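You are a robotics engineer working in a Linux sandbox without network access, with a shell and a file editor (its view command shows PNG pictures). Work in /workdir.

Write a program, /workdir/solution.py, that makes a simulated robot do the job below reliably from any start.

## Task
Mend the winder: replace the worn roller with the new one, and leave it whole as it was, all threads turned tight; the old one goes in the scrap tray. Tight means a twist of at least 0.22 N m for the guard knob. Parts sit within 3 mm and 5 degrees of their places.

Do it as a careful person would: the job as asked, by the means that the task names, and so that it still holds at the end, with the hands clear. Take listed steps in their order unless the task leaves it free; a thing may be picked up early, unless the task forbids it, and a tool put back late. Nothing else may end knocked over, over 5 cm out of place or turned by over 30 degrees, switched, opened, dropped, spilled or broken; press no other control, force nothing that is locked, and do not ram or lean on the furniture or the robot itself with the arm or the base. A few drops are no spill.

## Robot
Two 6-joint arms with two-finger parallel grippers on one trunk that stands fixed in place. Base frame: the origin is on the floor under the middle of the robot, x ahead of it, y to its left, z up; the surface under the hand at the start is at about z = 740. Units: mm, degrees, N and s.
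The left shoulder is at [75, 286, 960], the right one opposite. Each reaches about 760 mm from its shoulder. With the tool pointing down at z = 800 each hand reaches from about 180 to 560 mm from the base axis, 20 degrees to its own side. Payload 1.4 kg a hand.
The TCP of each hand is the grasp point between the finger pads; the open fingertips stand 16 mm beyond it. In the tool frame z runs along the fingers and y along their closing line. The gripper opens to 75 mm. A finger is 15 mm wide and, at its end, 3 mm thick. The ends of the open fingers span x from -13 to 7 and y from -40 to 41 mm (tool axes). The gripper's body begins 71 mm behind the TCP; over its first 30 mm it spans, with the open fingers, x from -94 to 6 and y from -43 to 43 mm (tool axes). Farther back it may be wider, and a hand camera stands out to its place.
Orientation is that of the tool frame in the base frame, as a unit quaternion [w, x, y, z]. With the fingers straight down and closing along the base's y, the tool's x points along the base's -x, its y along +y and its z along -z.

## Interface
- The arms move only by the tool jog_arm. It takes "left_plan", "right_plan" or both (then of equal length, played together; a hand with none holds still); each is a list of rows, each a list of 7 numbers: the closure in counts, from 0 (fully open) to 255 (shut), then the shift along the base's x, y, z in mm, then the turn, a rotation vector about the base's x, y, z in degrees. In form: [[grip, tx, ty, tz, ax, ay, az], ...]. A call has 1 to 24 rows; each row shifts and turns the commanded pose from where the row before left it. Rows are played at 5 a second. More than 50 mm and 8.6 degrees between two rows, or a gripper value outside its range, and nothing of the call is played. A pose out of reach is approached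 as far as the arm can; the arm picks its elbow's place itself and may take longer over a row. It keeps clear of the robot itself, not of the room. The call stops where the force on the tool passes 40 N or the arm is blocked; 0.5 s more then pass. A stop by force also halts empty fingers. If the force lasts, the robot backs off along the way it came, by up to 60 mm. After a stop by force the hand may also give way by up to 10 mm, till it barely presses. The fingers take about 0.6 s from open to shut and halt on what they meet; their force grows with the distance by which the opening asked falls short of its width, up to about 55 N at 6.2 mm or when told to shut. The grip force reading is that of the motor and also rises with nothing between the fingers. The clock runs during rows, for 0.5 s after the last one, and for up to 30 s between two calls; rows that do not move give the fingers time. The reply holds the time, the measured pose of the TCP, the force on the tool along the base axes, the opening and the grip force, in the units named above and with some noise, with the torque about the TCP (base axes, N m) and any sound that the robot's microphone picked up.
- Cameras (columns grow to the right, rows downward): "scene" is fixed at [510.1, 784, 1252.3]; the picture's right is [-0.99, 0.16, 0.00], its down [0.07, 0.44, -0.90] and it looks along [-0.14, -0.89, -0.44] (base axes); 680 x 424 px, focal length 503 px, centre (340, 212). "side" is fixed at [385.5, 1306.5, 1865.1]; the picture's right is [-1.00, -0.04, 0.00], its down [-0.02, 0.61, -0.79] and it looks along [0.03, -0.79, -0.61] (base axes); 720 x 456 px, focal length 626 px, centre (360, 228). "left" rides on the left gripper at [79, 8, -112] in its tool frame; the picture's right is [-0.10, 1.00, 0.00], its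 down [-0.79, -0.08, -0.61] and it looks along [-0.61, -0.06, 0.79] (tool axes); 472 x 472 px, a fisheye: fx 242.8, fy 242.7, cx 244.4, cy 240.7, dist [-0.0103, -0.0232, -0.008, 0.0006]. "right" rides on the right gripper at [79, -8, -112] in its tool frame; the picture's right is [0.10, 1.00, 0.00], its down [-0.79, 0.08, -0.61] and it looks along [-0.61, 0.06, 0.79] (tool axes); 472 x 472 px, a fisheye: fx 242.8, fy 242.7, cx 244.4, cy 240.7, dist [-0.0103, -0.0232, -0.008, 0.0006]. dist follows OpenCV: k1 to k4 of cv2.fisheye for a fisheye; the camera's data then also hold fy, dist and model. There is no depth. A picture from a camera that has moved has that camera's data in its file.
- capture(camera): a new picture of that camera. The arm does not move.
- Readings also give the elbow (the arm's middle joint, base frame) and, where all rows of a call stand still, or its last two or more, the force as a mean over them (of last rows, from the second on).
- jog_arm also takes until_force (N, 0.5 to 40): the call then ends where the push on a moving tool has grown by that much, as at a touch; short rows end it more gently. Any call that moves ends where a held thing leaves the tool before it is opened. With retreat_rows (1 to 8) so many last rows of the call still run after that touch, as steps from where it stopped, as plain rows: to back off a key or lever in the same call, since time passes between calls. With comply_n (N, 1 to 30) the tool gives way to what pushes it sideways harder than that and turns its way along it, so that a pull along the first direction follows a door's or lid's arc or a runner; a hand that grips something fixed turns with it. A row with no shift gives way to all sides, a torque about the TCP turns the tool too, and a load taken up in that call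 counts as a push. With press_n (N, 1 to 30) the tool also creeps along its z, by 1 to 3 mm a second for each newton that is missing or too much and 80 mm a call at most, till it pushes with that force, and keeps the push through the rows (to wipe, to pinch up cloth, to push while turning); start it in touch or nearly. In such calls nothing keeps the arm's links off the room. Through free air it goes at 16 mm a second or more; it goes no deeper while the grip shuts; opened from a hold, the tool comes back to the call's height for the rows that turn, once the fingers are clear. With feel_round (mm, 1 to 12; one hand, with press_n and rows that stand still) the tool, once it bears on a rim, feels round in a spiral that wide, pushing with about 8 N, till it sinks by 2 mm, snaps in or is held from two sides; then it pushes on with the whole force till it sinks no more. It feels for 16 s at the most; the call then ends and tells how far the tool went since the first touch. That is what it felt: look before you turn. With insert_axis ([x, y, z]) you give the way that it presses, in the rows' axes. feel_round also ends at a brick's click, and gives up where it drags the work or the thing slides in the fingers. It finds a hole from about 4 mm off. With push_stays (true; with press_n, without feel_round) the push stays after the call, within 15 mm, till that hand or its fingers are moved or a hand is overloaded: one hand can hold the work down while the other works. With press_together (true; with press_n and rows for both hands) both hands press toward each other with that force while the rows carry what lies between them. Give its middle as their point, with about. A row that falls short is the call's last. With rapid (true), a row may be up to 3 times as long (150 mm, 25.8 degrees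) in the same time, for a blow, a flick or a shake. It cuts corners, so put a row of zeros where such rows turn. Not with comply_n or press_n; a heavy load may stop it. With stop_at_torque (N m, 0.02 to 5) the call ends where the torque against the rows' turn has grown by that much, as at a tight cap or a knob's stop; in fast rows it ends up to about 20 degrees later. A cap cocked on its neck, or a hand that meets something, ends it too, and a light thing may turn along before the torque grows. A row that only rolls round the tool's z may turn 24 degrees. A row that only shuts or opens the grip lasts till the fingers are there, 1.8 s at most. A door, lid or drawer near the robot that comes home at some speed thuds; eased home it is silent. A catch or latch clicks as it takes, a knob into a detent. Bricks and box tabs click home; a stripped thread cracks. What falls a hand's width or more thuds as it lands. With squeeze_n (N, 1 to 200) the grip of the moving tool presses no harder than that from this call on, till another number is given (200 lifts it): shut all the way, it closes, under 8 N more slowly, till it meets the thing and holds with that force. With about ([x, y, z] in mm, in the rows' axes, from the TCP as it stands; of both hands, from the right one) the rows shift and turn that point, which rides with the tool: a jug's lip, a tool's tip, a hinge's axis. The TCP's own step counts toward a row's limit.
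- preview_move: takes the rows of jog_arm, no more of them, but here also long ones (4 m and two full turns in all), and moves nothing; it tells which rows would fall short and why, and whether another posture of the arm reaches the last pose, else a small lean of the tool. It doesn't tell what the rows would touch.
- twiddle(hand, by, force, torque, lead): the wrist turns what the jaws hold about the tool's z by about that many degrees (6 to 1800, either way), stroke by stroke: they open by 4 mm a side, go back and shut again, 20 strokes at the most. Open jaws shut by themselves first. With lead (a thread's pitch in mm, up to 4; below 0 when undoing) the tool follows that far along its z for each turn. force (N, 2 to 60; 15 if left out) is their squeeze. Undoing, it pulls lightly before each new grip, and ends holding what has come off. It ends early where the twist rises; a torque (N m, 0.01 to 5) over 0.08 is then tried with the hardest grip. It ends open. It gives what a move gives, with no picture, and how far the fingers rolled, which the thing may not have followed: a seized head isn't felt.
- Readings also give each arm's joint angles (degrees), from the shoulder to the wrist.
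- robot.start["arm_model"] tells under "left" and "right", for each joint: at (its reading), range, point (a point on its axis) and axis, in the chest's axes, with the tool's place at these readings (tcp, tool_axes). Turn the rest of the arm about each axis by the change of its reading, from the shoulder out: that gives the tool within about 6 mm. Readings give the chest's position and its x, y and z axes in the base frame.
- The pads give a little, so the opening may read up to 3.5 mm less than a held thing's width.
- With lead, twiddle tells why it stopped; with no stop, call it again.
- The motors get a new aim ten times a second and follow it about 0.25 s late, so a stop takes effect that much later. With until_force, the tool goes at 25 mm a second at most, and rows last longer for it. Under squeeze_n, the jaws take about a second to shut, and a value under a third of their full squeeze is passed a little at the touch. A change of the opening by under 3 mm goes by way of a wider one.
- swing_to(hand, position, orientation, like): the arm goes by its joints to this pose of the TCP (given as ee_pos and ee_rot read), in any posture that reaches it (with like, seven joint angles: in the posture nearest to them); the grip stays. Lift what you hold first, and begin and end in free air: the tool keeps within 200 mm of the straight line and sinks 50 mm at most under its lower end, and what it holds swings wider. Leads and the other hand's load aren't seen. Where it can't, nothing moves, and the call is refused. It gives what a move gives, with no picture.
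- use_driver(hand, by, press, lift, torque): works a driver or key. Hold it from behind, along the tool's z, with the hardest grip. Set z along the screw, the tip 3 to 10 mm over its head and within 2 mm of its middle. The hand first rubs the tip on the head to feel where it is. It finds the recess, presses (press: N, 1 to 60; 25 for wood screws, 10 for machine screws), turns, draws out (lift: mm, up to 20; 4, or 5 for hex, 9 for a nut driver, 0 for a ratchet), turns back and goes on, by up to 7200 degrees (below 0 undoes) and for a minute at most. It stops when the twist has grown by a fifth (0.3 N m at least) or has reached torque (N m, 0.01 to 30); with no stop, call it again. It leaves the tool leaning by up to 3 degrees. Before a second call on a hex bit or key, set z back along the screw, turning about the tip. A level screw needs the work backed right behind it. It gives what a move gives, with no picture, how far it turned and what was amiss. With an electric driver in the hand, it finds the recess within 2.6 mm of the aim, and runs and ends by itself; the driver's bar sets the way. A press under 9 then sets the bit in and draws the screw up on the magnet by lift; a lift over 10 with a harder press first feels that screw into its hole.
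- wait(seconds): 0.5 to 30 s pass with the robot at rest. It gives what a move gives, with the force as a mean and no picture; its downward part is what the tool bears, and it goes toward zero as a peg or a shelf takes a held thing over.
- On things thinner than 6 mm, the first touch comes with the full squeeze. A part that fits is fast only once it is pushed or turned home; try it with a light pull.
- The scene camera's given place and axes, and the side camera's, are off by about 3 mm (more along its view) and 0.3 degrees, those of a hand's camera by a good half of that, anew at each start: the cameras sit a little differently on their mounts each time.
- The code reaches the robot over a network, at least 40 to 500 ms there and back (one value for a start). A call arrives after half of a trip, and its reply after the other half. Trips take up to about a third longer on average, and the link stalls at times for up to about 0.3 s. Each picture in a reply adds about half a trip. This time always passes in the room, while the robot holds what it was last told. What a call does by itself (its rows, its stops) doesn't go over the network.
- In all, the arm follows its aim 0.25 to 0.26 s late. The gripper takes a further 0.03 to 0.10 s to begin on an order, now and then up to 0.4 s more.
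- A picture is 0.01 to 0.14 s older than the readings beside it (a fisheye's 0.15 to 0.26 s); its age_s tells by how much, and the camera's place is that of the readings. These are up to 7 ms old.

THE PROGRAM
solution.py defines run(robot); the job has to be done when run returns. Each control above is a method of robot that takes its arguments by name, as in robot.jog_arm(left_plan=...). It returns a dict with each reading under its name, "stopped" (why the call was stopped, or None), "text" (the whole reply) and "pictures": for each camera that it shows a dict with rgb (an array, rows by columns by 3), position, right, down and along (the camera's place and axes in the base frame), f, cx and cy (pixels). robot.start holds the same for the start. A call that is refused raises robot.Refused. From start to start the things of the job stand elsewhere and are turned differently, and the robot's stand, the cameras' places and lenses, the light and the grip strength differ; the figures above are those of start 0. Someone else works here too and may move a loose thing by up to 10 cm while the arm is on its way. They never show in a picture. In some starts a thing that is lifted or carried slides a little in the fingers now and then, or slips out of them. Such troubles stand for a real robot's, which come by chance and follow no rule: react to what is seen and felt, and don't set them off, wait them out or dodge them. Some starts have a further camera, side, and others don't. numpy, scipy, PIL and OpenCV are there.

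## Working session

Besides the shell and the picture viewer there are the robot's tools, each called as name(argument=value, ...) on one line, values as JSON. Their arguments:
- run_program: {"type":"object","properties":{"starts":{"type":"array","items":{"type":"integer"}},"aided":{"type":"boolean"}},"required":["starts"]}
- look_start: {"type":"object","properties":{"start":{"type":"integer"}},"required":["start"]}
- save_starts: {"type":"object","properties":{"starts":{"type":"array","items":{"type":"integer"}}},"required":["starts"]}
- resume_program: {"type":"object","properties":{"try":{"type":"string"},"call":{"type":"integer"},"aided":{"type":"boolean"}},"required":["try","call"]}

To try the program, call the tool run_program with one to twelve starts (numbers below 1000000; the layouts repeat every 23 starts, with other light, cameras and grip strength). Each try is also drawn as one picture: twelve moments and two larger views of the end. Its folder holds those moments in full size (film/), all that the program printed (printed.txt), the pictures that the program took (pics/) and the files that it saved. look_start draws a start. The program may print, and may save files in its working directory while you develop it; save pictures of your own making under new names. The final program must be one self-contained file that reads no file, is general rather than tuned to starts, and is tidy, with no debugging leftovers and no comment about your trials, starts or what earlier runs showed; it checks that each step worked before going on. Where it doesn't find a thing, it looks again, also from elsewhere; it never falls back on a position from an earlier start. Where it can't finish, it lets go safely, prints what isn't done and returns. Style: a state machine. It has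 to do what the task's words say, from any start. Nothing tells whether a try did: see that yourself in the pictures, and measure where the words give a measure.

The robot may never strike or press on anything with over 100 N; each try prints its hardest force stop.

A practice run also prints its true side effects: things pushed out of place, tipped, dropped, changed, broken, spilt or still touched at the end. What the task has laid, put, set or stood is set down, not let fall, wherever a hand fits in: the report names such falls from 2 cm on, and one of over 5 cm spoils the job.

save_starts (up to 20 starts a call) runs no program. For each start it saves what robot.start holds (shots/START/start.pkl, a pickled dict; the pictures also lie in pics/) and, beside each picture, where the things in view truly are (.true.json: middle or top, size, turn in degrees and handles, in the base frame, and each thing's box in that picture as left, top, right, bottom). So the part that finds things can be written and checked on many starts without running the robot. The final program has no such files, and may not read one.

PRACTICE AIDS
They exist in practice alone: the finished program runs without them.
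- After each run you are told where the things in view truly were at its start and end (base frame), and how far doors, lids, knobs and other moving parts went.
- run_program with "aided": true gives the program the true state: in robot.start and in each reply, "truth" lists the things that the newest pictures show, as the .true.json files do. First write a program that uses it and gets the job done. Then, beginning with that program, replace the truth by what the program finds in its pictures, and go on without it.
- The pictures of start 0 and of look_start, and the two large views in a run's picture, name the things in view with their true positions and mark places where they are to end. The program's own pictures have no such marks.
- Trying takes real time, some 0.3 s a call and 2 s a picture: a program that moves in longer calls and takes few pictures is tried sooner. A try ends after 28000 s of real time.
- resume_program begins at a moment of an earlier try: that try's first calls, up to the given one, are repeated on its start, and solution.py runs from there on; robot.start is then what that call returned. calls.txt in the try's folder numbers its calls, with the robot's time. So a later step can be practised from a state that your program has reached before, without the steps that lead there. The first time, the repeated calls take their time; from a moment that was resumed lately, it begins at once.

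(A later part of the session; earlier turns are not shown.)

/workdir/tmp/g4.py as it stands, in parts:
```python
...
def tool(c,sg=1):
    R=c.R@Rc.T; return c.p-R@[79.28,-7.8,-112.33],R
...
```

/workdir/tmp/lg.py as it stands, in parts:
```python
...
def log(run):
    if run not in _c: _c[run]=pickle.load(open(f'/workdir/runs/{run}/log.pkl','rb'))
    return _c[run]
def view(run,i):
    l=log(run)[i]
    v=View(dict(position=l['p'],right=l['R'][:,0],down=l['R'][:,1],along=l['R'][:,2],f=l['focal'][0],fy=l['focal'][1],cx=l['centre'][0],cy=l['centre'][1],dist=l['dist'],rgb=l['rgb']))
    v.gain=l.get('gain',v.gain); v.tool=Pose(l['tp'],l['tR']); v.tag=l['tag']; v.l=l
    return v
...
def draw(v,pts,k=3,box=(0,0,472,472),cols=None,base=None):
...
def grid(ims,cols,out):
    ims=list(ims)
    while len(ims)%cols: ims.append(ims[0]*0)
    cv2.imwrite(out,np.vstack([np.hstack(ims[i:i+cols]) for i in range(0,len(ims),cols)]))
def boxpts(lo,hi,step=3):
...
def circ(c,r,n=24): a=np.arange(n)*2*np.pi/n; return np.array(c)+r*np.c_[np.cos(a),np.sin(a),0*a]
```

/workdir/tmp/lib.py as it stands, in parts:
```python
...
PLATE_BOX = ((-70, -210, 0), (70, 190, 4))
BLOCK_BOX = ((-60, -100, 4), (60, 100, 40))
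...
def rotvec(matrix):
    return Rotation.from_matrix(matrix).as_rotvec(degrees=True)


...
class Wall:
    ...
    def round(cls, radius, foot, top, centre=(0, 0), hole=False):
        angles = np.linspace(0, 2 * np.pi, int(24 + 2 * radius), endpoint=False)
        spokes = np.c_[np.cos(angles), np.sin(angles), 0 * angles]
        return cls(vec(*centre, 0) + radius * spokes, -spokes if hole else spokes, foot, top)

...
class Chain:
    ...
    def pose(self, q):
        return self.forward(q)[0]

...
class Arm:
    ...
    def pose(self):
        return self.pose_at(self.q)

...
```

```bash
cd /workdir && cat src/f_job.py
```

```text
# ---------------------------------------------------------------- the knob

KNOB_TRAVEL = STUD_TOP - KNOB.seat.p[2]
PULL = 8.0                 # mm that a light pull on the knob asks of the arm
TIGHT = 0.6                # N m as read: well over 0.22 N m, whatever the wrist's friction adds


class Strokes:
    """Turning the knob on its stud, as far with each grip as the right arm can."""

    def __init__(self, arm):
        self.arm = arm
        yaws, best = np.arange(-90, 151, 15), (0, None)
        for self.lean in range(0, 26, 5):
            reached = [arm.margin_at(self.grip_at(yaw, KNOB_TRAVEL + 20)) > 0 for yaw in yaws]
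            for i in range(len(yaws)):
                for j in range(i + 2, min(i + 13, len(yaws))):
                    worth = yaws[j] - yaws[i] + 100 - 2 * self.lean - 0.05 * abs(yaws[i] + yaws[j] - 60)
                    if all(reached[i:j + 1]) and worth > best[0]:
                        best = (worth, (yaws[i], yaws[j], self.lean))
        if best[1] is None:
            raise Trouble("the knob is out of reach")
        self.low, self.high, self.lean = best[1]
        self.middle = (self.low + self.high) / 2
        self.most = int(2 * 360 * KNOB_TRAVEL / THREAD_PITCH / (self.high - self.low))
        print("   strokes", best[1])

    def grip_at(self, yaw, rise=KNOB_TRAVEL - 2):
        return standing(KNOB.seat.p + rise * UP, yaw) * KNOB.hold(self.lean).inverse()

    def take(self, yaw, squeeze, rise=KNOB_TRAVEL - 2, look=False):
        """Open, turn the hand to this yaw and grip the knob."""
        arm = self.arm
        arm.open(KNOB.width + 22)
        start = yaw_of(arm.pose)
        count = int(abs(yaw - start) / 13) + 2
        arm.through([self.grip_at(start + (yaw - start) * part, rise) for part in eased(count)], rapid=True)
        if look:
            arm.look()
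        arm.trim(self.grip_at(yaw, rise), within=2, height=3, lean=2, tries=3)
        arm.shut(squeeze)
        if abs(arm.gap - KNOB.width) > 3:
            raise Trouble("the fingers have missed the knob")

    def poses(self, angles, rises):
        """The tool's poses as the gripped knob is turned and raised by these amounts."""
        axis, here = KNOB.seat, self.arm.pose
        return [axis * standing(rise * UP, angle) * axis.inverse() * here for angle, rise in zip(angles, rises)]

    def turn_to(self, yaw, rise, **options):
        angle = yaw - yaw_of(self.arm.pose)
        parts = eased(int(abs(angle) / 11) + 2)
        self.arm.through(self.poses(angle * parts, rise * parts), rapid=True, **options)

    def comes_off(self):
        """Pull lightly, and tell whether the knob follows."""
        before = self.arm.pose.p[2]
        for needed in (1.2, PULL):
            self.arm.through(self.poses((0, 0, 0), PULL * vec(1, 2, 3) / 3))
            print("   pull", round(self.arm.pose.p[2] - before, 1))
            if self.arm.pose.p[2] - before < needed:
                return False
        return True

    def unscrew(self):
        """Ends with the knob in the hand."""
        arm = self.arm
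        for count in range(self.most):
            self.take(self.low, 45 if count % 8 == 0 else SQUEEZE, look=count % 4 == 0)
            held = arm.pose.inverse() * standing(KNOB.seat.p + KNOB_TRAVEL * UP, yaw_of(arm.pose))
            self.turn_to(self.high, 0.5)
            if self.comes_off():
                arm.part, arm.held = KNOB, held
                return
        raise Trouble("the knob does not come off its stud")

    def start_thread(self, offset):
        """Set the held knob on the stud and turn it. Returns whether the thread has caught."""
        arm = self.arm
        on_stud = standing([*(KNOB.seat.p[:2] + offset), STUD_TOP], self.middle) * arm.held.inverse()
        arm.line(on_stud.shifted(6 * arm.arc()), speed=30)
        arm.look()
        arm.trim(on_stud, above=4, height=1.5)
        print("   over", (arm.pose * arm.held).p)
        arm.dip(on_stud.p[2] - 2.5)
        print("   on", (arm.pose * arm.held).p)
        self.turn_to(self.low, -2)
        print("   turned", (arm.pose * arm.held).p)
        return not self.comes_off()

    def tighten(self):
        """Run the knob down till it resists, then pull it tight."""
        for count in range(self.most):
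            self.take(self.high, 20, look=count % 4 == 3)
            try:
                self.turn_to(self.low, -0.5, relax=False, stop_at_torque=0.3)
                resists = self.arm.twist > 0.25
            except Trouble:
                resists = True
            print("   in", count, round(yaw_of(self.arm.pose)), self.arm.twist)
            if resists and self.pull_tight():
                return
        raise Trouble("the knob does not get tight")

    def pull_tight(self):
        """Turn on slowly with the hardest grip. Returns whether the knob resists as a tight one does."""
        self.take(self.middle + 20, 55, rise=1)
        for pose in self.poses(-np.arange(3, 46, 3), np.zeros(15)):
            self.arm.through([pose], relax=False)
            print("   twist", round(yaw_of(self.arm.pose), 1), self.arm.twist)
            if self.arm.twist > TIGHT:
                return True
        return False


# ---------------------------------------------------------------- the job

PARKING = {KNOB: (-40, -270), GUARD: (-120, -20), COLLAR: (-100, -330), NEW_ROLLER: (-100, -270)}
MOST_MISHAPS = 5


class Job(Bench):
    """The states of the job. Each can be begun afresh after a mishap, and returns the next one's name."""

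    def survey(self):
        self.calibrate(self.left)
        self.travel(self.left, self.lookout(self.left, 1))
        self.find(TRAY)
        self.calibrate(self.right)
        self.find(NEW_ROLLER)
        return "take_off_knob"

    def take_off_knob(self):
        arm = self.right
        if self.is_seated(KNOB):
            self.reach_for_knob().unscrew()
            del self.places[KNOB]
            self.lift(arm, arm.pose.p[2] + 12)
        self.take_off(KNOB, PARKING[KNOB], arm)
        return "take_off_guard"

    def take_off_guard(self):
        self.take_off(GUARD, PARKING[GUARD], self.right)
        return "take_off_collar"

    def take_off_collar(self):
        self.take_off(COLLAR, PARKING[COLLAR], self.right)
        return "take_off_worn_roller"

    def take_off_worn_roller(self):
        self.take_off(WORN_ROLLER, self.right.base().at([350, 0, 0])[:2], self.left)
        return "scrap_worn_roller"

    def scrap_worn_roller(self):
        """Only the left arm reaches the tray."""
        arm = self.busy
        if not arm.part and self.is_scrapped():
            return "fit_new_roller"
        if not arm.part:
            arm = self.pick_up(WORN_ROLLER, (self.left, self.right))
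        if arm is self.right:
            return "take_off_worn_roller"
        tray = self.places[TRAY]
        place = self.best_place(arm, [(0, tray.p + TRAY_FLOOR * UP)], lambda place: 0)
        self.travel(arm, self.tool_for(arm, place).shifted(55 * UP))
        self.check_hold(arm)
        if not self.see(TRAY, arm.look()):
            self.travel(arm, self.lookout(arm, 1))
            self.find(TRAY)
        if norm(self.places[TRAY].p - tray.p) > 10 or arm.pose.p[2] > 150:
            raise Trouble("the scrap tray is not where it was")
        self.set_down(arm, place)
        if not self.is_scrapped():
            raise Trouble("the worn roller is not in the tray")
        return "fit_new_roller"

    def fit_new_roller(self):
        self.fit(NEW_ROLLER, (PIN_TOP,))
        return "fit_collar"

    def fit_collar(self):
        self.fit(COLLAR, (PIN_TOP,))
        return "fit_guard"

    def fit_guard(self):
        """Held by its tab the guard droops, and meets the stud and the pins a little early."""
        self.fit(GUARD, (STUD_TOP + 2.5, PIN_TOP + 2))
        return "fit_knob"

    def fit_knob(self):
        arm = self.right
        if self.is_seated(KNOB):
            return "tighten_knob"
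        strokes = Strokes(arm)
        self.fetch(KNOB, [strokes.lean], PARKING[KNOB])
        over_stud = standing(KNOB.seat.p + (KNOB_TRAVEL + 18) * UP, strokes.middle)
        for offset in OFFSETS:
            self.travel(arm, self.tool_for(arm, over_stud))
            self.check_hold(arm)
            if strokes.start_thread(offset):
                self.places[KNOB], arm.part = KNOB.seat, None
                return "tighten_knob"
        raise Trouble("the knob's thread does not catch")

    def tighten_knob(self):
        arm = self.right
        strokes = Strokes(arm) if arm.grip == 255 else self.reach_for_knob()
        strokes.tighten()
        arm.open(KNOB.width + 22)
        self.lift(arm, arm.pose.p[2] + HOVER)
        return "inspect"

    def inspect(self):
        arm = self.right
        self.travel(arm, pointing_down(KNOB.seat.p + (-10, 20, 80), lean=10))
        view = arm.look()
        for part in (GUARD, KNOB):
            print("   seat", part.name, part.seat.to(fit_part(view, part, part.seat, vec(0.7, 0.7, 5, 0, 0, 0))[0]))
            if not is_on_seat(view, part):
                raise Trouble(f"the {part.name} does not sit in its place")
        self.travel(arm, self.lookout(arm, 0))
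        return "done"

    # -- steps that the states share

    def calibrate(self, arm):
        self.take_turn(arm)
        for lookout in (None, (280, 100), (330, 220), (250, 0), (250, 330)):
            arm.refer_to(Pose(TABLE_HEIGHT * UP))
            if lookout:
                arm.swing(arm.joints_for(pointing_down([lookout[0], arm.side * lookout[1], 240], lean=12)))
            view = arm.capture()
            winder = spot_winder(view)
            if winder is not None:
                arm.refer_to(winder)
                if arm.locate(view) >= 100:
                    return
        raise Trouble(f"the {arm.hand} hand's camera does not find the winder")

    def reach_for_knob(self):
        """Bring the open right hand round the knob on its stud. Returns the strokes that it can make there."""
        arm = self.right
        self.take_turn(arm)
        arm.open(KNOB.width + 22)
        self.travel(arm, pointing_down(KNOB.seat.p + (-15, 0, 70), lean=10))
        arm.look()
        strokes = Strokes(arm)
        arm.line(strokes.grip_at(max(0, strokes.low), 25))
        arm.look()
        arm.line(strokes.grip_at(max(0, strokes.low)), speed=40)
        return strokes

    def take_off(self, part, wish, taker):
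        """Unless the part already lies on the table, put it there."""
        arm = self.busy
        if not arm.part:
            if part in self.places and part.box(self.places[part])[0][2] < 10:
                return
            arm = self.pick_up(part, (self.right, self.left), self.leans_for_seat(part))
        self.lay_aside(arm, wish, taker)

    def fit(self, part, entries):
        if not self.is_seated(part):
            self.fetch(part, self.leans_for_seat(part), PARKING[part])
            self.thread_on(part, entries)
        if not self.is_seated(part):
            raise Trouble(f"the {part.name} does not sit in its place")

    def is_scrapped(self):
        roller = self.places.get(WORN_ROLLER)
        if roller is None:
            return False
        return (abs(self.places[TRAY].inverse().at(roller.at(WORN_ROLLER.middle))) < (65, 45, 30)).all()

    # -- mishaps

    def recover(self):
        """Lift the working hand clear, and look for a part that it has lost."""
        arm, part = self.busy, self.busy.part
        clear = min(arm.pose.p[2] + HOVER, LOOKOUT_HEIGHT)
        if part:
            place = arm.pose * arm.held
            arm.shut(SQUEEZE)
            try:
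                if self.holds(arm):
                    self.lift(arm, clear)
                    return
            except Trouble:
                pass
            self.places[part] = standing([*place.p[:2], ground_under(place.p, self.grounds(part))], yaw_of(place))
        arm.open(arm.gap + 17 if arm.grip == 255 and arm.gap > 5 else arm.gap)
        self.lift(arm, clear)
        if part:
            arm.open(opening_for(part))
            self.find(part)

    def give_up(self, refused):
        """Leave the hands empty and clear, as far as that can be done."""
        for step in (self.recover, self.empty_hand, self.recover):
            try:
                step()
            except (Trouble, refused) as trouble:
                print(f"letting go: {trouble}")

    def empty_hand(self):
        arm = self.busy
        if arm.part:
            self.lay_aside(arm, arm.pose.p[:2], arm)


STATES = ("survey", "take_off_knob", "take_off_guard", "take_off_collar", "take_off_worn_roller", "scrap_worn_roller",
          "fit_new_roller", "fit_collar", "fit_guard", "fit_knob", "tighten_knob", "inspect")


def run(robot):
    job, state, mishaps = Job(robot), STATES[0], 0
    while state != "done":
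        try:
            if mishaps:
                job.recover()
            state, mishaps = getattr(job, state)(), 0
        except (Trouble, robot.Refused) as trouble:
            mishaps += 1
            print(f"{state}: {trouble}")
            if mishaps > MOST_MISHAPS:
                job.give_up(robot.Refused)
                print("Not done:", ", ".join(STATES[STATES.index(state):]).replace("_", " "))
                return
    print("The winder is mended.")
```

```bash
cd /workdir && cut -c1-200 runs/024_start4/printed.txt | grep -v '^$' | sed -n 1,200p | awk 'NR>45' | head -130; cat tmp/show.py; cat tmp/lg.py
```

```text
  pic 18 call 129 r n 128 d 1.7 at [-26.    1.5 131.9] 0
  pic 19 call 131 r n 113 d 0.9 at [-23.    0.8  91.3] 0
  pic 20 call 134 r n 106 d 0.2 at [-23.3   0.8  90.4] 0
   grasp collar 0.39 [-1.19  0.79 -0.   -0.   -0.    0.  ] lean 10 tilt 0 gap 18.9
  pic 21 call 136 r n 128 d 0.7 at [-24.1   0.2 131.4] 0
   hold collar [0.63 0.62 0.44 0.47] [-0.27  0.14  1.08  0.1  -0.28 -0.  ]
  pic 22 call 139 r n 106 d 4.0 at [-102.9 -325.    60.9] 0
   hold collar [0.88 0.9  0.38 0.33] [0.45 0.04 0.23 0.13 0.77 0.  ]
   lowered 0 [ 0.76  0.26 -0.81]
  pic 23 call 145 r n 97 d 0.4 at [ -99.7 -329.    68.8] 0
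STATE take_off_worn_roller call 145 t 321.8
  pic 24 call 150 r n 132 d 3.6 at [-25.   -2.5 105.5] 0
  pic 25 call 152 r n 116 d 0.3 at [-23.3   1.3  69.4] 0
  pic 26 call 155 r n 107 d 0.5 at [-24.2   0.2  67. ] 0
   grasp worn roller 0.34 [ 0.91 -0.08 -0.    0.    0.   -0.  ] lean 10 tilt 0 gap 43.3
  pic 27 call 158 r n 133 d 0.7 at [-23.4   0.4 127.7] 0
   hold worn roller [0.76 0.76 0.34 0.29] [ 0.9  -0.21 -1.14 -0.06  2.59 -0.  ]
  pic 28 call 161 r n 81 d 2.9 at [-122.4   95.1   56.2] 0
   hold worn roller [0.79 0.79 0.64 0.31] [ 0.84 -0.18 -0.91  0.04  2.54 -0.  ]
   lowered 0 [-0.44  0.17  0.3 ]
  pic 29 call 167 r n 114 d 0.7 at [-122.2   98.9   68.9] 0
STATE scrap_worn_roller call 167 t 363.2
  pic 30 call 171 l n 99 d 1.4 at [-124.6   99.    63.6] 0
  pic 31 call 174 l n 65 d 0.8 at [-174.4  181.3   63.8] 0
  pic 32 call 176 l n 38 d 0.1 at [-168.6  175.9   27.6] 0
   between worn roller 0.88 0.85
  pic 33 call 179 l n 43 d 0.1 at [-171.8  177.6   21.8] 0
   grasp worn roller 0.94 [-0.26  0.8   0.    0.    0.    0.  ] lean 0 tilt 0 gap 43.5
  pic 34 call 181 l n 59 d 0.4 at [-173.5  178.5   48.9] 0
   hold worn roller [0.9  0.9  0.91 0.74] [-0.08 -0.    0.17  0.37  0.02 -0.  ]
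  pic 35 call 185 l n 122 d 4.0 at [  0.9 291.2  78.4] 0
   hold worn roller [0.84 0.84 0.84 0.4 ] [-0.34 -0.02  0.63  0.36  0.03  0.  ]
  pic 36 call 186 l n 126 d 0.3 at [  1.2 291.2  78.6] 0
   lowered 0 [-4.55 -0.17 -1.37]
  pic 37 call 192 l n 106 d 1.7 at [ -7.6 291.1  67.2] 0
STATE fit_new_roller call 192 t 410.1
  pic 38 call 197 r n 0 d 2.5 at [95.9 73.8 84.7] 0
  pic 39 call 204 l n 0 d 0.8 at [107.9  69.9  86. ] 0
   STOP 208 stopped in row 24 (right hand): the arm was blocked; the commanded pose is now the measured one
   TEXT 208 ["right joints allow a turn about the tool's z of: [90.0, -140.0]", 'stops so far: 1', 'stopped in row 24 (right hand): the arm was blocked; the commanded pose is now the measured one']
   TEXT 209 ['stops so far: 1']
fit_new_roller: the right arm was stopped: stopped in row 24 (right hand): the arm was blocked; the commanded pose is now the measured one
   TEXT 210 ["right joints allow a turn about the tool's z of: [90.0, -140.0]", 'stops so far: 1']
   TEXT 211 ["right joints allow a turn about the tool's z of: [90.0, -140.0]", 'stops so far: 1']
   TEXT 212 ["right joints allow a turn about the tool's z of: [90.0, -140.0]", 'stops so far: 1']
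   TEXT 213 ["right joints allow a turn about the tool's z of: [90.0, -140.0]", 'stops so far: 1']
STATE fit_new_roller call 213 t 470.1
   TEXT 214 ["right joints allow a turn about the tool's z of: [90.0, -140.0]", 'stops so far: 1']
   TEXT 215 ["right joints allow a turn about the tool's z of: [90.0, -140.0]", 'stops so far: 1']
  pic 40 call 216 r n 0 d 0.1 at [97.9 63.5 68.1] 0
   TEXT 217 ["right joints allow a turn about the tool's z of: [90.0, -140.0]", 'stops so far: 1']
  pic 41 call 218 r n 0 d 0.3 at [104.9  63.3 182.3] 4
   TEXT 219 ["right joints allow a turn about the tool's z of: [0.0, -60.0]", 'stops so far: 1']
  pic 42 call 220 r n 0 d 0.2 at [ 99.   61.6 153.9] 77
   STOP 221 stopped in row 18 (right hand): the arm was blocked; the commanded pose is now the measured one
   TEXT 221 ["right joints allow a turn about the tool's z of: [100.0, -140.0]", 'stops so far: 2', 'stopped in row 18 (right hand): the arm was blocked; the commanded pose is now the measured one']
   TEXT 222 ['stops so far: 2']
fit_new_roller: the right arm was stopped: stopped in row 18 (right hand): the arm was blocked; the commanded pose is now the measured one
   TEXT 223 ["right joints allow a turn about the tool's z of: [100.0, -140.0]", 'stops so far: 2']
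   TEXT 224 ["right joints allow a turn about the tool's z of: [100.0, -140.0]", 'stops so far: 2']
STATE fit_new_roller call 224 t 491.7
   TEXT 225 ["right joints allow a turn about the tool's z of: [100.0, -140.0]", 'stops so far: 2']
   TEXT 226 ["right joints allow a turn about the tool's z of: [90.0, -140.0]", 'stops so far: 2']
  pic 43 call 227 r n 0 d 0.1 at [94.5 60.  56.4] 0
   TEXT 228 ["right joints allow a turn about the tool's z of: [90.0, -140.0]", 'stops so far: 2']
  pic 44 call 229 r n 0 d 0.0 at [104.8  62.8 172.3] 3
   TEXT 230 ["right joints allow a turn about the tool's z of: [90.0, -140.0]", 'stops so far: 2']
   TEXT 231 ["right joints allow a turn about the tool's z of: [110.0, -130.0]", 'stops so far: 2']
  pic 45 call 232 r n 0 d 0.0 at [97.8 69.4 46.7] 15
   TEXT 233 ["right joints allow a turn about the tool's z of: [110.0, -130.0]", 'stops so far: 2']
   TEXT 234 ["right joints allow a turn about the tool's z of: [90.0, -140.0]", 'stops so far: 2']
  pic 46 call 235 r n 22 d 0.0 at [114.4  75.7 176.3] 4
   TEXT 236 ["right joints allow a turn about the tool's z of: [90.0, -140.0]", 'stops so far: 2']
   TEXT 237 ["right joints allow a turn about the tool's z of: [90.0, -140.0]", 'stops so far: 2']
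  pic 47 call 238 r n 0 d 0.0 at [91.2 72.2 76.9] 0
   TEXT 239 ["right joints allow a turn about the tool's z of: [90.0, -140.0]", 'stops so far: 2']
  pic 48 call 240 r n 0 d 0.0 at [ 95.7  72.7 186.3] 3
   TEXT 241 ["right joints allow a turn about the tool's z of: [90.0, -140.0]", 'stops so far: 2']
   TEXT 242 ["right joints allow a turn about the tool's z of: [90.0, -140.0]", 'stops so far: 2']
   TEXT 243 ["right joints allow a turn about the tool's z of: [90.0, -140.0]", 'stops so far: 2']
  pic 49 call 244 r n 0 d 0.0 at [106.9  75.6  86.3] 0
   TEXT 245 ["right joints allow a turn about the tool's z of: [90.0, 0.0]", 'stops so far: 2']
  pic 50 call 246 r n 0 d 0.0 at [97.3 73.1 21.2] 0
   between new roller 0.0 0.1
fit_new_roller: the new roller is not between the fingers
   TEXT 247 ["right joints allow a turn about the tool's z of: [90.0, 0.0]", 'stops so far: 2']
   TEXT 248 ["right joints allow a turn about the tool's z of: [90.0, -140.0]", 'stops so far: 2']
STATE fit_new_roller call 248 t 535.3
   TEXT 249 ["right joints allow a turn about the tool's z of: [90.0, -140.0]", 'stops so far: 2']
   TEXT 250 ["right joints allow a turn about the tool's z of: [90.0, -140.0]", 'stops so far: 2']
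   TEXT 251 ["right joints allow a turn about the tool's z of: [90.0, -140.0]", 'stops so far: 2']
   TEXT 252 ["right joints allow a turn about the tool's z of: [90.0, -140.0]", 'stops so far: 2']
  pic 51 call 253 r n 0 d 0.0 at [101.   72.4  71.9] 0
   TEXT 254 ["right joints allow a turn about the tool's z of: [90.0, -10.0]", 'stops so far: 2']
  pic 52 call 255 r n 0 d 0.0 at [96.6 71.8 20.8] 0
   between new roller 0.0 0.1
fit_new_roller: the new roller is not between the fingers
   TEXT 256 ["right joints allow a turn about the tool's z of: [90.0, -10.0]", 'stops so far: 2']
   TEXT 257 ["right joints allow a turn about the tool's z of: [90.0, -140.0]", 'stops so far: 2']
STATE fit_new_roller call 257 t 551.0
   TEXT 258 ["right joints allow a turn about the tool's z of: [90.0, -140.0]", 'stops so far: 2']
   TEXT 259 ["right joints allow a turn about the tool's z of: [90.0, -140.0]", 'stops so far: 2']
   TEXT 260 ["right joints allow a turn about the tool's z of: [90.0, -140.0]", 'stops so far: 2']
   TEXT 261 ["right joints allow a turn about the tool's z of: [90.0, -10.0]", 'stops so far: 2']
  pic 53 call 262 r n 0 d 0.0 at [86.6 65.9 47.9] 0
   TEXT 263 ["right joints allow a turn about the tool's z of: [90.0, -140.0]", 'stops so far: 2']
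   TEXT 264 ["right joints allow a turn about the tool's z of: [90.0, -140.0]", 'stops so far: 2']
  pic 54 call 265 r n 0 d 0.0 at [105.6  71.5 178.7] 3
   TEXT 266 ["right joints allow a turn about the tool's z of: [90.0, -140.0]", 'stops so far: 2']
   TEXT 267 ["right joints allow a turn about the tool's z of: [90.0, 0.0]", 'stops so far: 2']
  pic 55 call 268 r n 0 d 0.0 at [92.3 70.4 55.8] 0
   TEXT 269 ["right joints allow a turn about the tool's z of: [90.0, -140.0]", 'stops so far: 2']
   TEXT 270 ["right joints allow a turn about the tool's z of: [90.0, -140.0]", 'stops so far: 2']
  pic 56 call 271 r n 0 d 0.0 at [102.5  71.3 173.1] 3
   TEXT 272 ["right joints allow a turn about the tool's z of: [90.0, -140.0]", 'stops so far: 2']
   TEXT 273 ["right joints allow a turn about the tool's z of: [90.0, -10.0]", 'stops so far: 2']
  pic 57 call 274 r n 0 d 0.0 at [85.8 66.3 52.2] 0
   TEXT 275 ["right joints allow a turn about the tool's z of: [90.0, -10.0]", 'stops so far: 2']
   TEXT 276 ["right joints allow a turn about the tool's z of: [90.0, -140.0]", 'stops so far: 2']
  pic 58 call 277 r n 0 d 0.0 at [109.5  74.7 200.7] 4
   TEXT 278 ["right joints allow a turn about the tool's z of: [30.0, -60.0]", 'stops so far: 2']
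  pic 59 call 279 r n 77 d 6.7 at [ 95.9  69.4 161.9] 75
   TEXT 280 ["right joints allow a turn about the tool's z of: [30.0, -60.0]", 'stops so far: 2']
   TEXT 281 ["right joints allow a turn about the tool's z of: [90.0, -140.0]", 'stops so far: 2']
  pic 60 call 282 r n 0 d 3.8 at [94.5 70.1 83.8] 1
   TEXT 283 ["right joints allow a turn about the tool's z of: [90.0, -20.0]", 'stops so far: 2']
  pic 61 call 284 r n 0 d 0.4 at [92.7 69.5 26.3] 0
   between new roller 0.04 0.25
fit_new_roller: the new roller is not between the fingers
   TEXT 285 ["right joints allow a turn about the tool's z of: [90.0, -20.0]", 'stops so far: 2']
import sys,pickle,cv2,numpy as np
# show.py run out cols scale x0 y0 x1 y1 idx...
a=sys.argv; L=pickle.load(open(f'runs/{a[1]}/log.pkl','rb')); cols=int(a[3]);k=float(a[4]);x0,y0,x1,y1=map(int,a[5:9]);ims=[]
for i in map(int,a[9:]):
    im=cv2.resize(L[i]['rgb'][y0:y1,x0:x1,::-1],None,fx=k,fy=k,interpolation=cv2.INTER_CUBIC)
    cv2.putText(im,f"{i} {L[i]['tag']}",(3,14),0,.5,(0,255,255)); ims.append(im)
while len(ims)%cols: ims.append(ims[0]*0)
cv2.imwrite(a[2],np.vstack([np.hstack(ims[i:i+cols]) for i in range(0,len(ims),cols)]))
from lib import *
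import pickle
np.set_printoptions(precision=2,suppress=True,linewidth=200)
_c={}
def log(run):
    if run not in _c: _c[run]=pickle.load(open(f'/workdir/runs/{run}/log.pkl','rb'))
    return _c[run]
def view(run,i):
    l=log(run)[i]
    v=View(dict(position=l['p'],right=l['R'][:,0],down=l['R'][:,1],along=l['R'][:,2],f=l['focal'][0],fy=l['focal'][1],cx=l['centre'][0],cy=l['centre'][1],dist=l['dist'],rgb=l['rgb']))
    v.gain=l.get('gain',v.gain); v.tool=Pose(l['tp'],l['tR']); v.tag=l['tag']; v.l=l
    return v
def tri(obs):
    A=np.zeros((3,3));b=np.zeros(3)
    for p,d in obs:
        M=np.eye(3)-np.outer(d,d);A+=M;b+=M@p
    x=np.linalg.solve(A,b); return x,[round(norm(np.cross(x-p,d)),2) for p,d in obs]
def draw(v,pts,k=3,box=(0,0,472,472),cols=None,base=None):
    x0,y0,x1,y1=box
    im=cv2.resize(np.clip(v.rgb[y0:y1,x0:x1,::-1]*v.gain[::-1],0,255).astype(np.uint8),None,fx=k,fy=k,interpolation=cv2.INTER_CUBIC) if base is None else base
    for j,P in enumerate(pts):
        P=np.array(P,float)
        if len(P)==0: continue
        px=v.pixels(P) if P.shape[-1]==3 else P
        for u in px: cv2.circle(im,tuple(np.round(((u+.5-(x0,y0))*k-.5)*16).astype(int).tolist()),12,(cols or [(255,0,255),(255,255,0),(0,255,255),(255,255,255)])[j%4],-1,cv2.LINE_AA,4)
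    return im
def grid(ims,cols,out):
    ims=list(ims)
    while len(ims)%cols: ims.append(ims[0]*0)
    cv2.imwrite(out,np.vstack([np.hstack(ims[i:i+cols]) for i in range(0,len(ims),cols)]))
def boxpts(lo,hi,step=3):
    P=[]
    for a in range(3):
        o=[b for b in range(3) if b!=a]
        for u in (lo[o[0]],hi[o[0]]):
            for w in (lo[o[1]],hi[o[1]]):
                for t in np.arange(lo[a],hi[a],step):
                    p=[0,0,0];p[a]=t;p[o[0]]=u;p[o[1]]=w;P.append(p)
    return np.array(P)
def circ(c,r,n=24): a=np.arange(n)*2*np.pi/n; return np.array(c)+r*np.c_[np.cos(a),np.sin(a),0*a]
```

```bash
cd /workdir && python3 tmp/show.py 024_start4 tmp/o.png 3 1.2 0 0 472 472 2 3 38 39 40 41 50 59 60 && ls runs/024_start4 runs/024_start4/film && sed -n 1,22p runs/024_start4/printed.txt | cut -c1-200
```

```text
runs/024_start4:
calls.pkl
calls.txt
film
film.png
log.pkl
moves.pkl
pics
plays.pkl
printed.txt
solution.py
state_106.pkl
state_126.pkl
state_145.pkl
state_167.pkl
state_192.pkl
state_2.pkl
state_213.pkl
state_224.pkl
state_248.pkl
state_257.pkl
state_286.pkl
state_8.pkl

runs/024_start4/film:
00_0s.png
01_24s.png
02_62s.png
03_89s.png
04_117s.png
05_147s.png
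06_200s.png
07_255s.png
08_316s.png
09_396s.png
10_525s.png
11_641s.png
STATE survey call 2 t 1.8
  pic 0 call 3 l n 143 d 17.8 at [-174.7  238.2  264. ] -2
  pic 1 call 5 l n 120 d 6.0 at [-96.2 300.3 168.3] 0
  pic 2 call 7 r n 166 d 49.5 at [-188.8  -31.9  270.1] -2
  pic 3 call 8 r n 172 d 4.1 at [-190.7  -35.2  268.7] -1
STATE take_off_knob call 8 t 9.1
  pic 4 call 11 r n 167 d 6.1 at [-20.8 -57.  145.2] 0
   strokes (np.int64(-60), np.int64(90), 10)
  pic 5 call 13 r n 149 d 1.6 at [ -8.2 -55.9 128.5] 0
  pic 6 call 17 r n 74 d 2.1 at [ -0.6 -52.9 108.5] -59
   pull 0.3
   pull 0.2
   pull 0.5
   pull 0.1
  pic 7 call 40 r n 74 d 0.1 at [ -1.6 -52.7 110.4] -59
   pull 0.2
   pull 0.2
   pull 0.3
   pull 0.3
  pic 8 call 61 r n 75 d 0.1 at [ -2.4 -51.  111. ] -59
   pull 0.4
   pull 0.4
```

View /workdir/tmp/o.png

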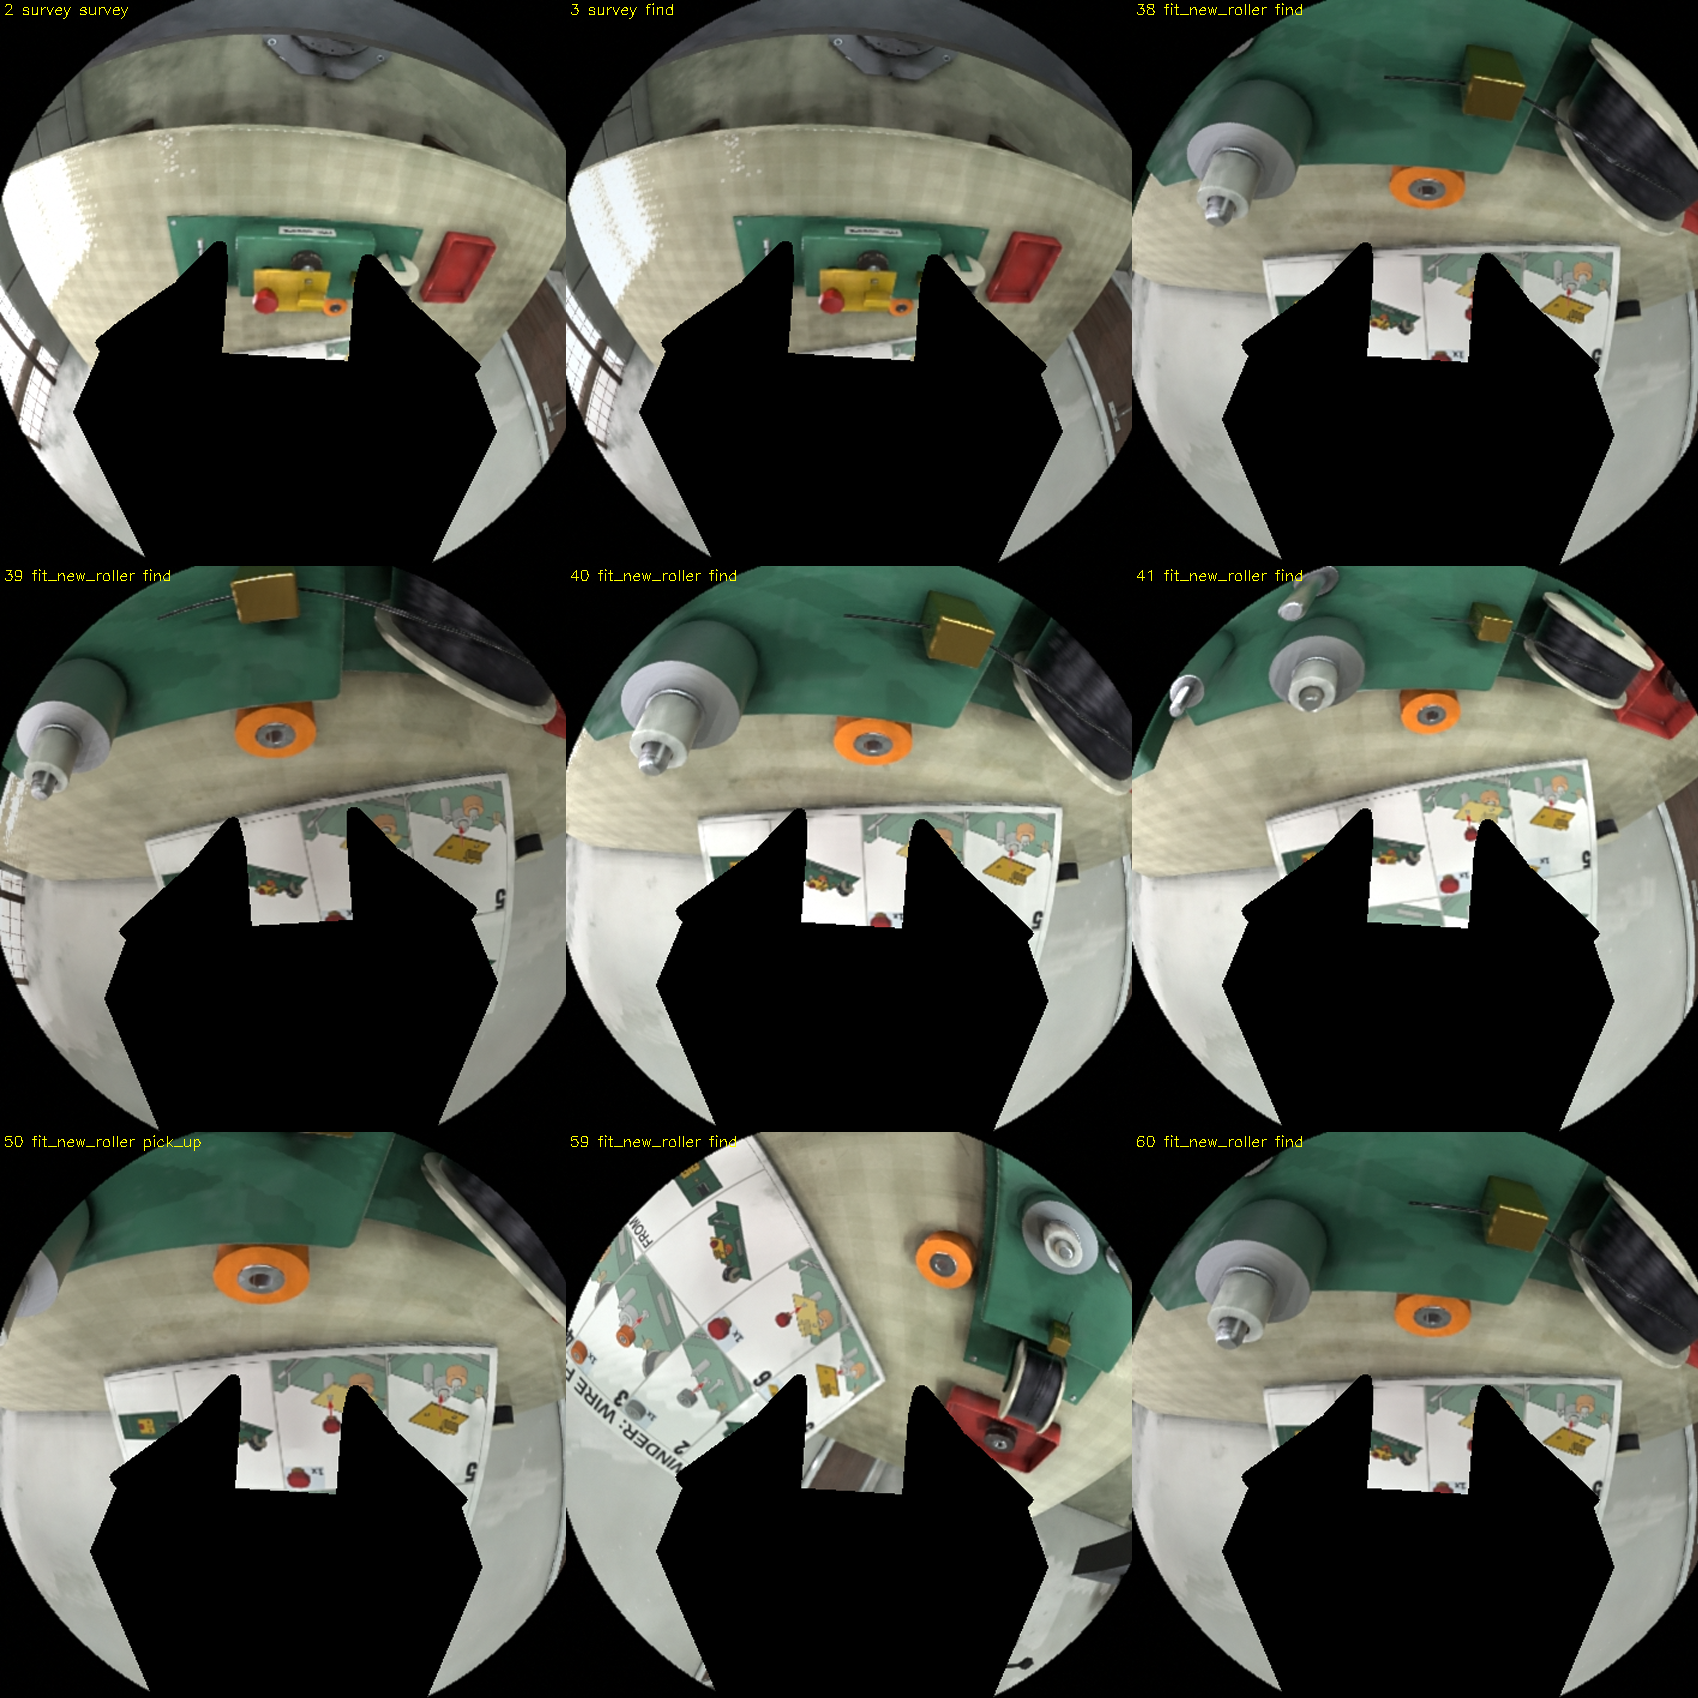

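```bash
cd /workdir && cat src/[a-x]_*.py > tmp/lib.py && cd tmp && cat > s4.py <<'E'
from lg import *
run='024_start4'
ims=[]
for i in (38,39,40,50,59,60):
    v=view(run,i); l=v.l
    print(i,l['hand'],v.tool.p,'lean',np.round(rotvec(v.tool.R@np.diag([-1.,1,-1])),1),'cam',v.pose.p,'q',l['q'])
    ims.append(draw(v,[np.vstack([boxpts(*PLATE_BOX),boxpts(*BLOCK_BOX)]),np.vstack([circ((97,69,24),22),circ((22.5,0,67),22),circ((22.5,0,81),10)])],k=1.3))
grid(ims,3,'o.png')
for t in log(run)[38]['truth']: print(t)
E
python3 s4.py
```

```text
38 right [95.92 73.84 84.65] lean [  1.2 -36.5  -0.6] cam [-34.73  65.15 127.51] q [ 29.25  70.3   35.1   48.1  106.09  23.5 ]
39 left [107.94  69.93  85.95] lean [ -1.1 -36.2   0.4] cam [-22.09  78.76 130.4 ] q [ 34.19  75.56  22.02  49.07 106.91  31.19]
40 right [97.88 63.53 68.12] lean [ -0.4 -34.3   0.1] cam [-31.01  55.8  116.19] q [ 28.34  75.47  27.61  52.83 105.89  22.3 ]
50 right [97.35 73.09 21.22] lean [ -0.5 -33.5   0.4] cam [-30.78  65.17  71.23] q [ 29.1   86.    16.58  54.37 106.1   22.9 ]
59 right [ 95.92  69.35 161.94] lean [ -1.3 -40.1  78.7] cam [ 48.22 -46.09 220.07] q [ 27.37  58.11  42.8   48.69  82.71 -53.7 ]
60 right [94.55 70.05 83.81] lean [  1.  -36.2   0.3] cam [-35.75  60.07 127.46] q [ 28.82  69.57  36.32  47.45 105.6   22.2 ]
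{'name': 'roller', 'centre': [583.0, -31.0, 752.0], 'size': [44.0, 44.0, 24.0], 'yaw': 155.0, 'tilt': 0, 'foot_top_z': [740.0, 764.0]}
{'name': 'idler wheel', 'centre': [508.0, -100.0, 795.0], 'size': [44.0, 44.0, 24.0], 'yaw': -90.0, 'tilt': 0, 'foot_top_z': [783.0, 807.0]}
{'name': 'spacer collar', 'centre': [387.0, -427.0, 747.0], 'size': [20.0, 20.0, 14.0], 'yaw': -90.0, 'tilt': 0, 'foot_top_z': [740.0, 754.0]}
{'name': 'spacer collar', 'centre': [508.0, -100.0, 814.0], 'size': [20.0, 20.0, 14.0], 'yaw': -90.0, 'tilt': 0, 'foot_top_z': [807.0, 821.0]}
{'name': 'roller guard', 'centre': [367.0, -147.0, 752.0], 'size': [100.0, 76.0, 24.0], 'yaw': -90.0, 'tilt': 0, 'foot_top_z': [740.0, 764.0]}
{'name': 'guard knob', 'centre': [444.0, -371.0, 753.0], 'size': [34.0, 34.0, 26.0], 'yaw': -105.0, 'tilt': 0, 'foot_top_z': [740.0, 766.0]}
{'name': 'worn roller', 'centre': [478.0, 191.0, 756.0], 'size': [44.0, 44.0, 24.0], 'yaw': -89.0, 'tilt': 0, 'foot_top_z': [744.0, 768.0]}
{'name': 'scrap tray', 'top': [485.0, 190.0, 744.0], 'size': [140.0, 100.0], 'yaw': 0.0}
{'name': 'leaflet', 'centre': [802.0, -2.0, 873.0], 'size': [420.0, 193.0, 265.0], 'yaw': -74.0, 'tilt': 0, 'foot_top_z': [740.0, 1005.0]}
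{'name': 'scrap tray', 'centre': [485.0, 190.0, 754.0], 'size': [150.0, 110.0, 28.0], 'yaw': 0.0, 'tilt': 0, 'foot_top_z': [740.0, 768.0]}
```

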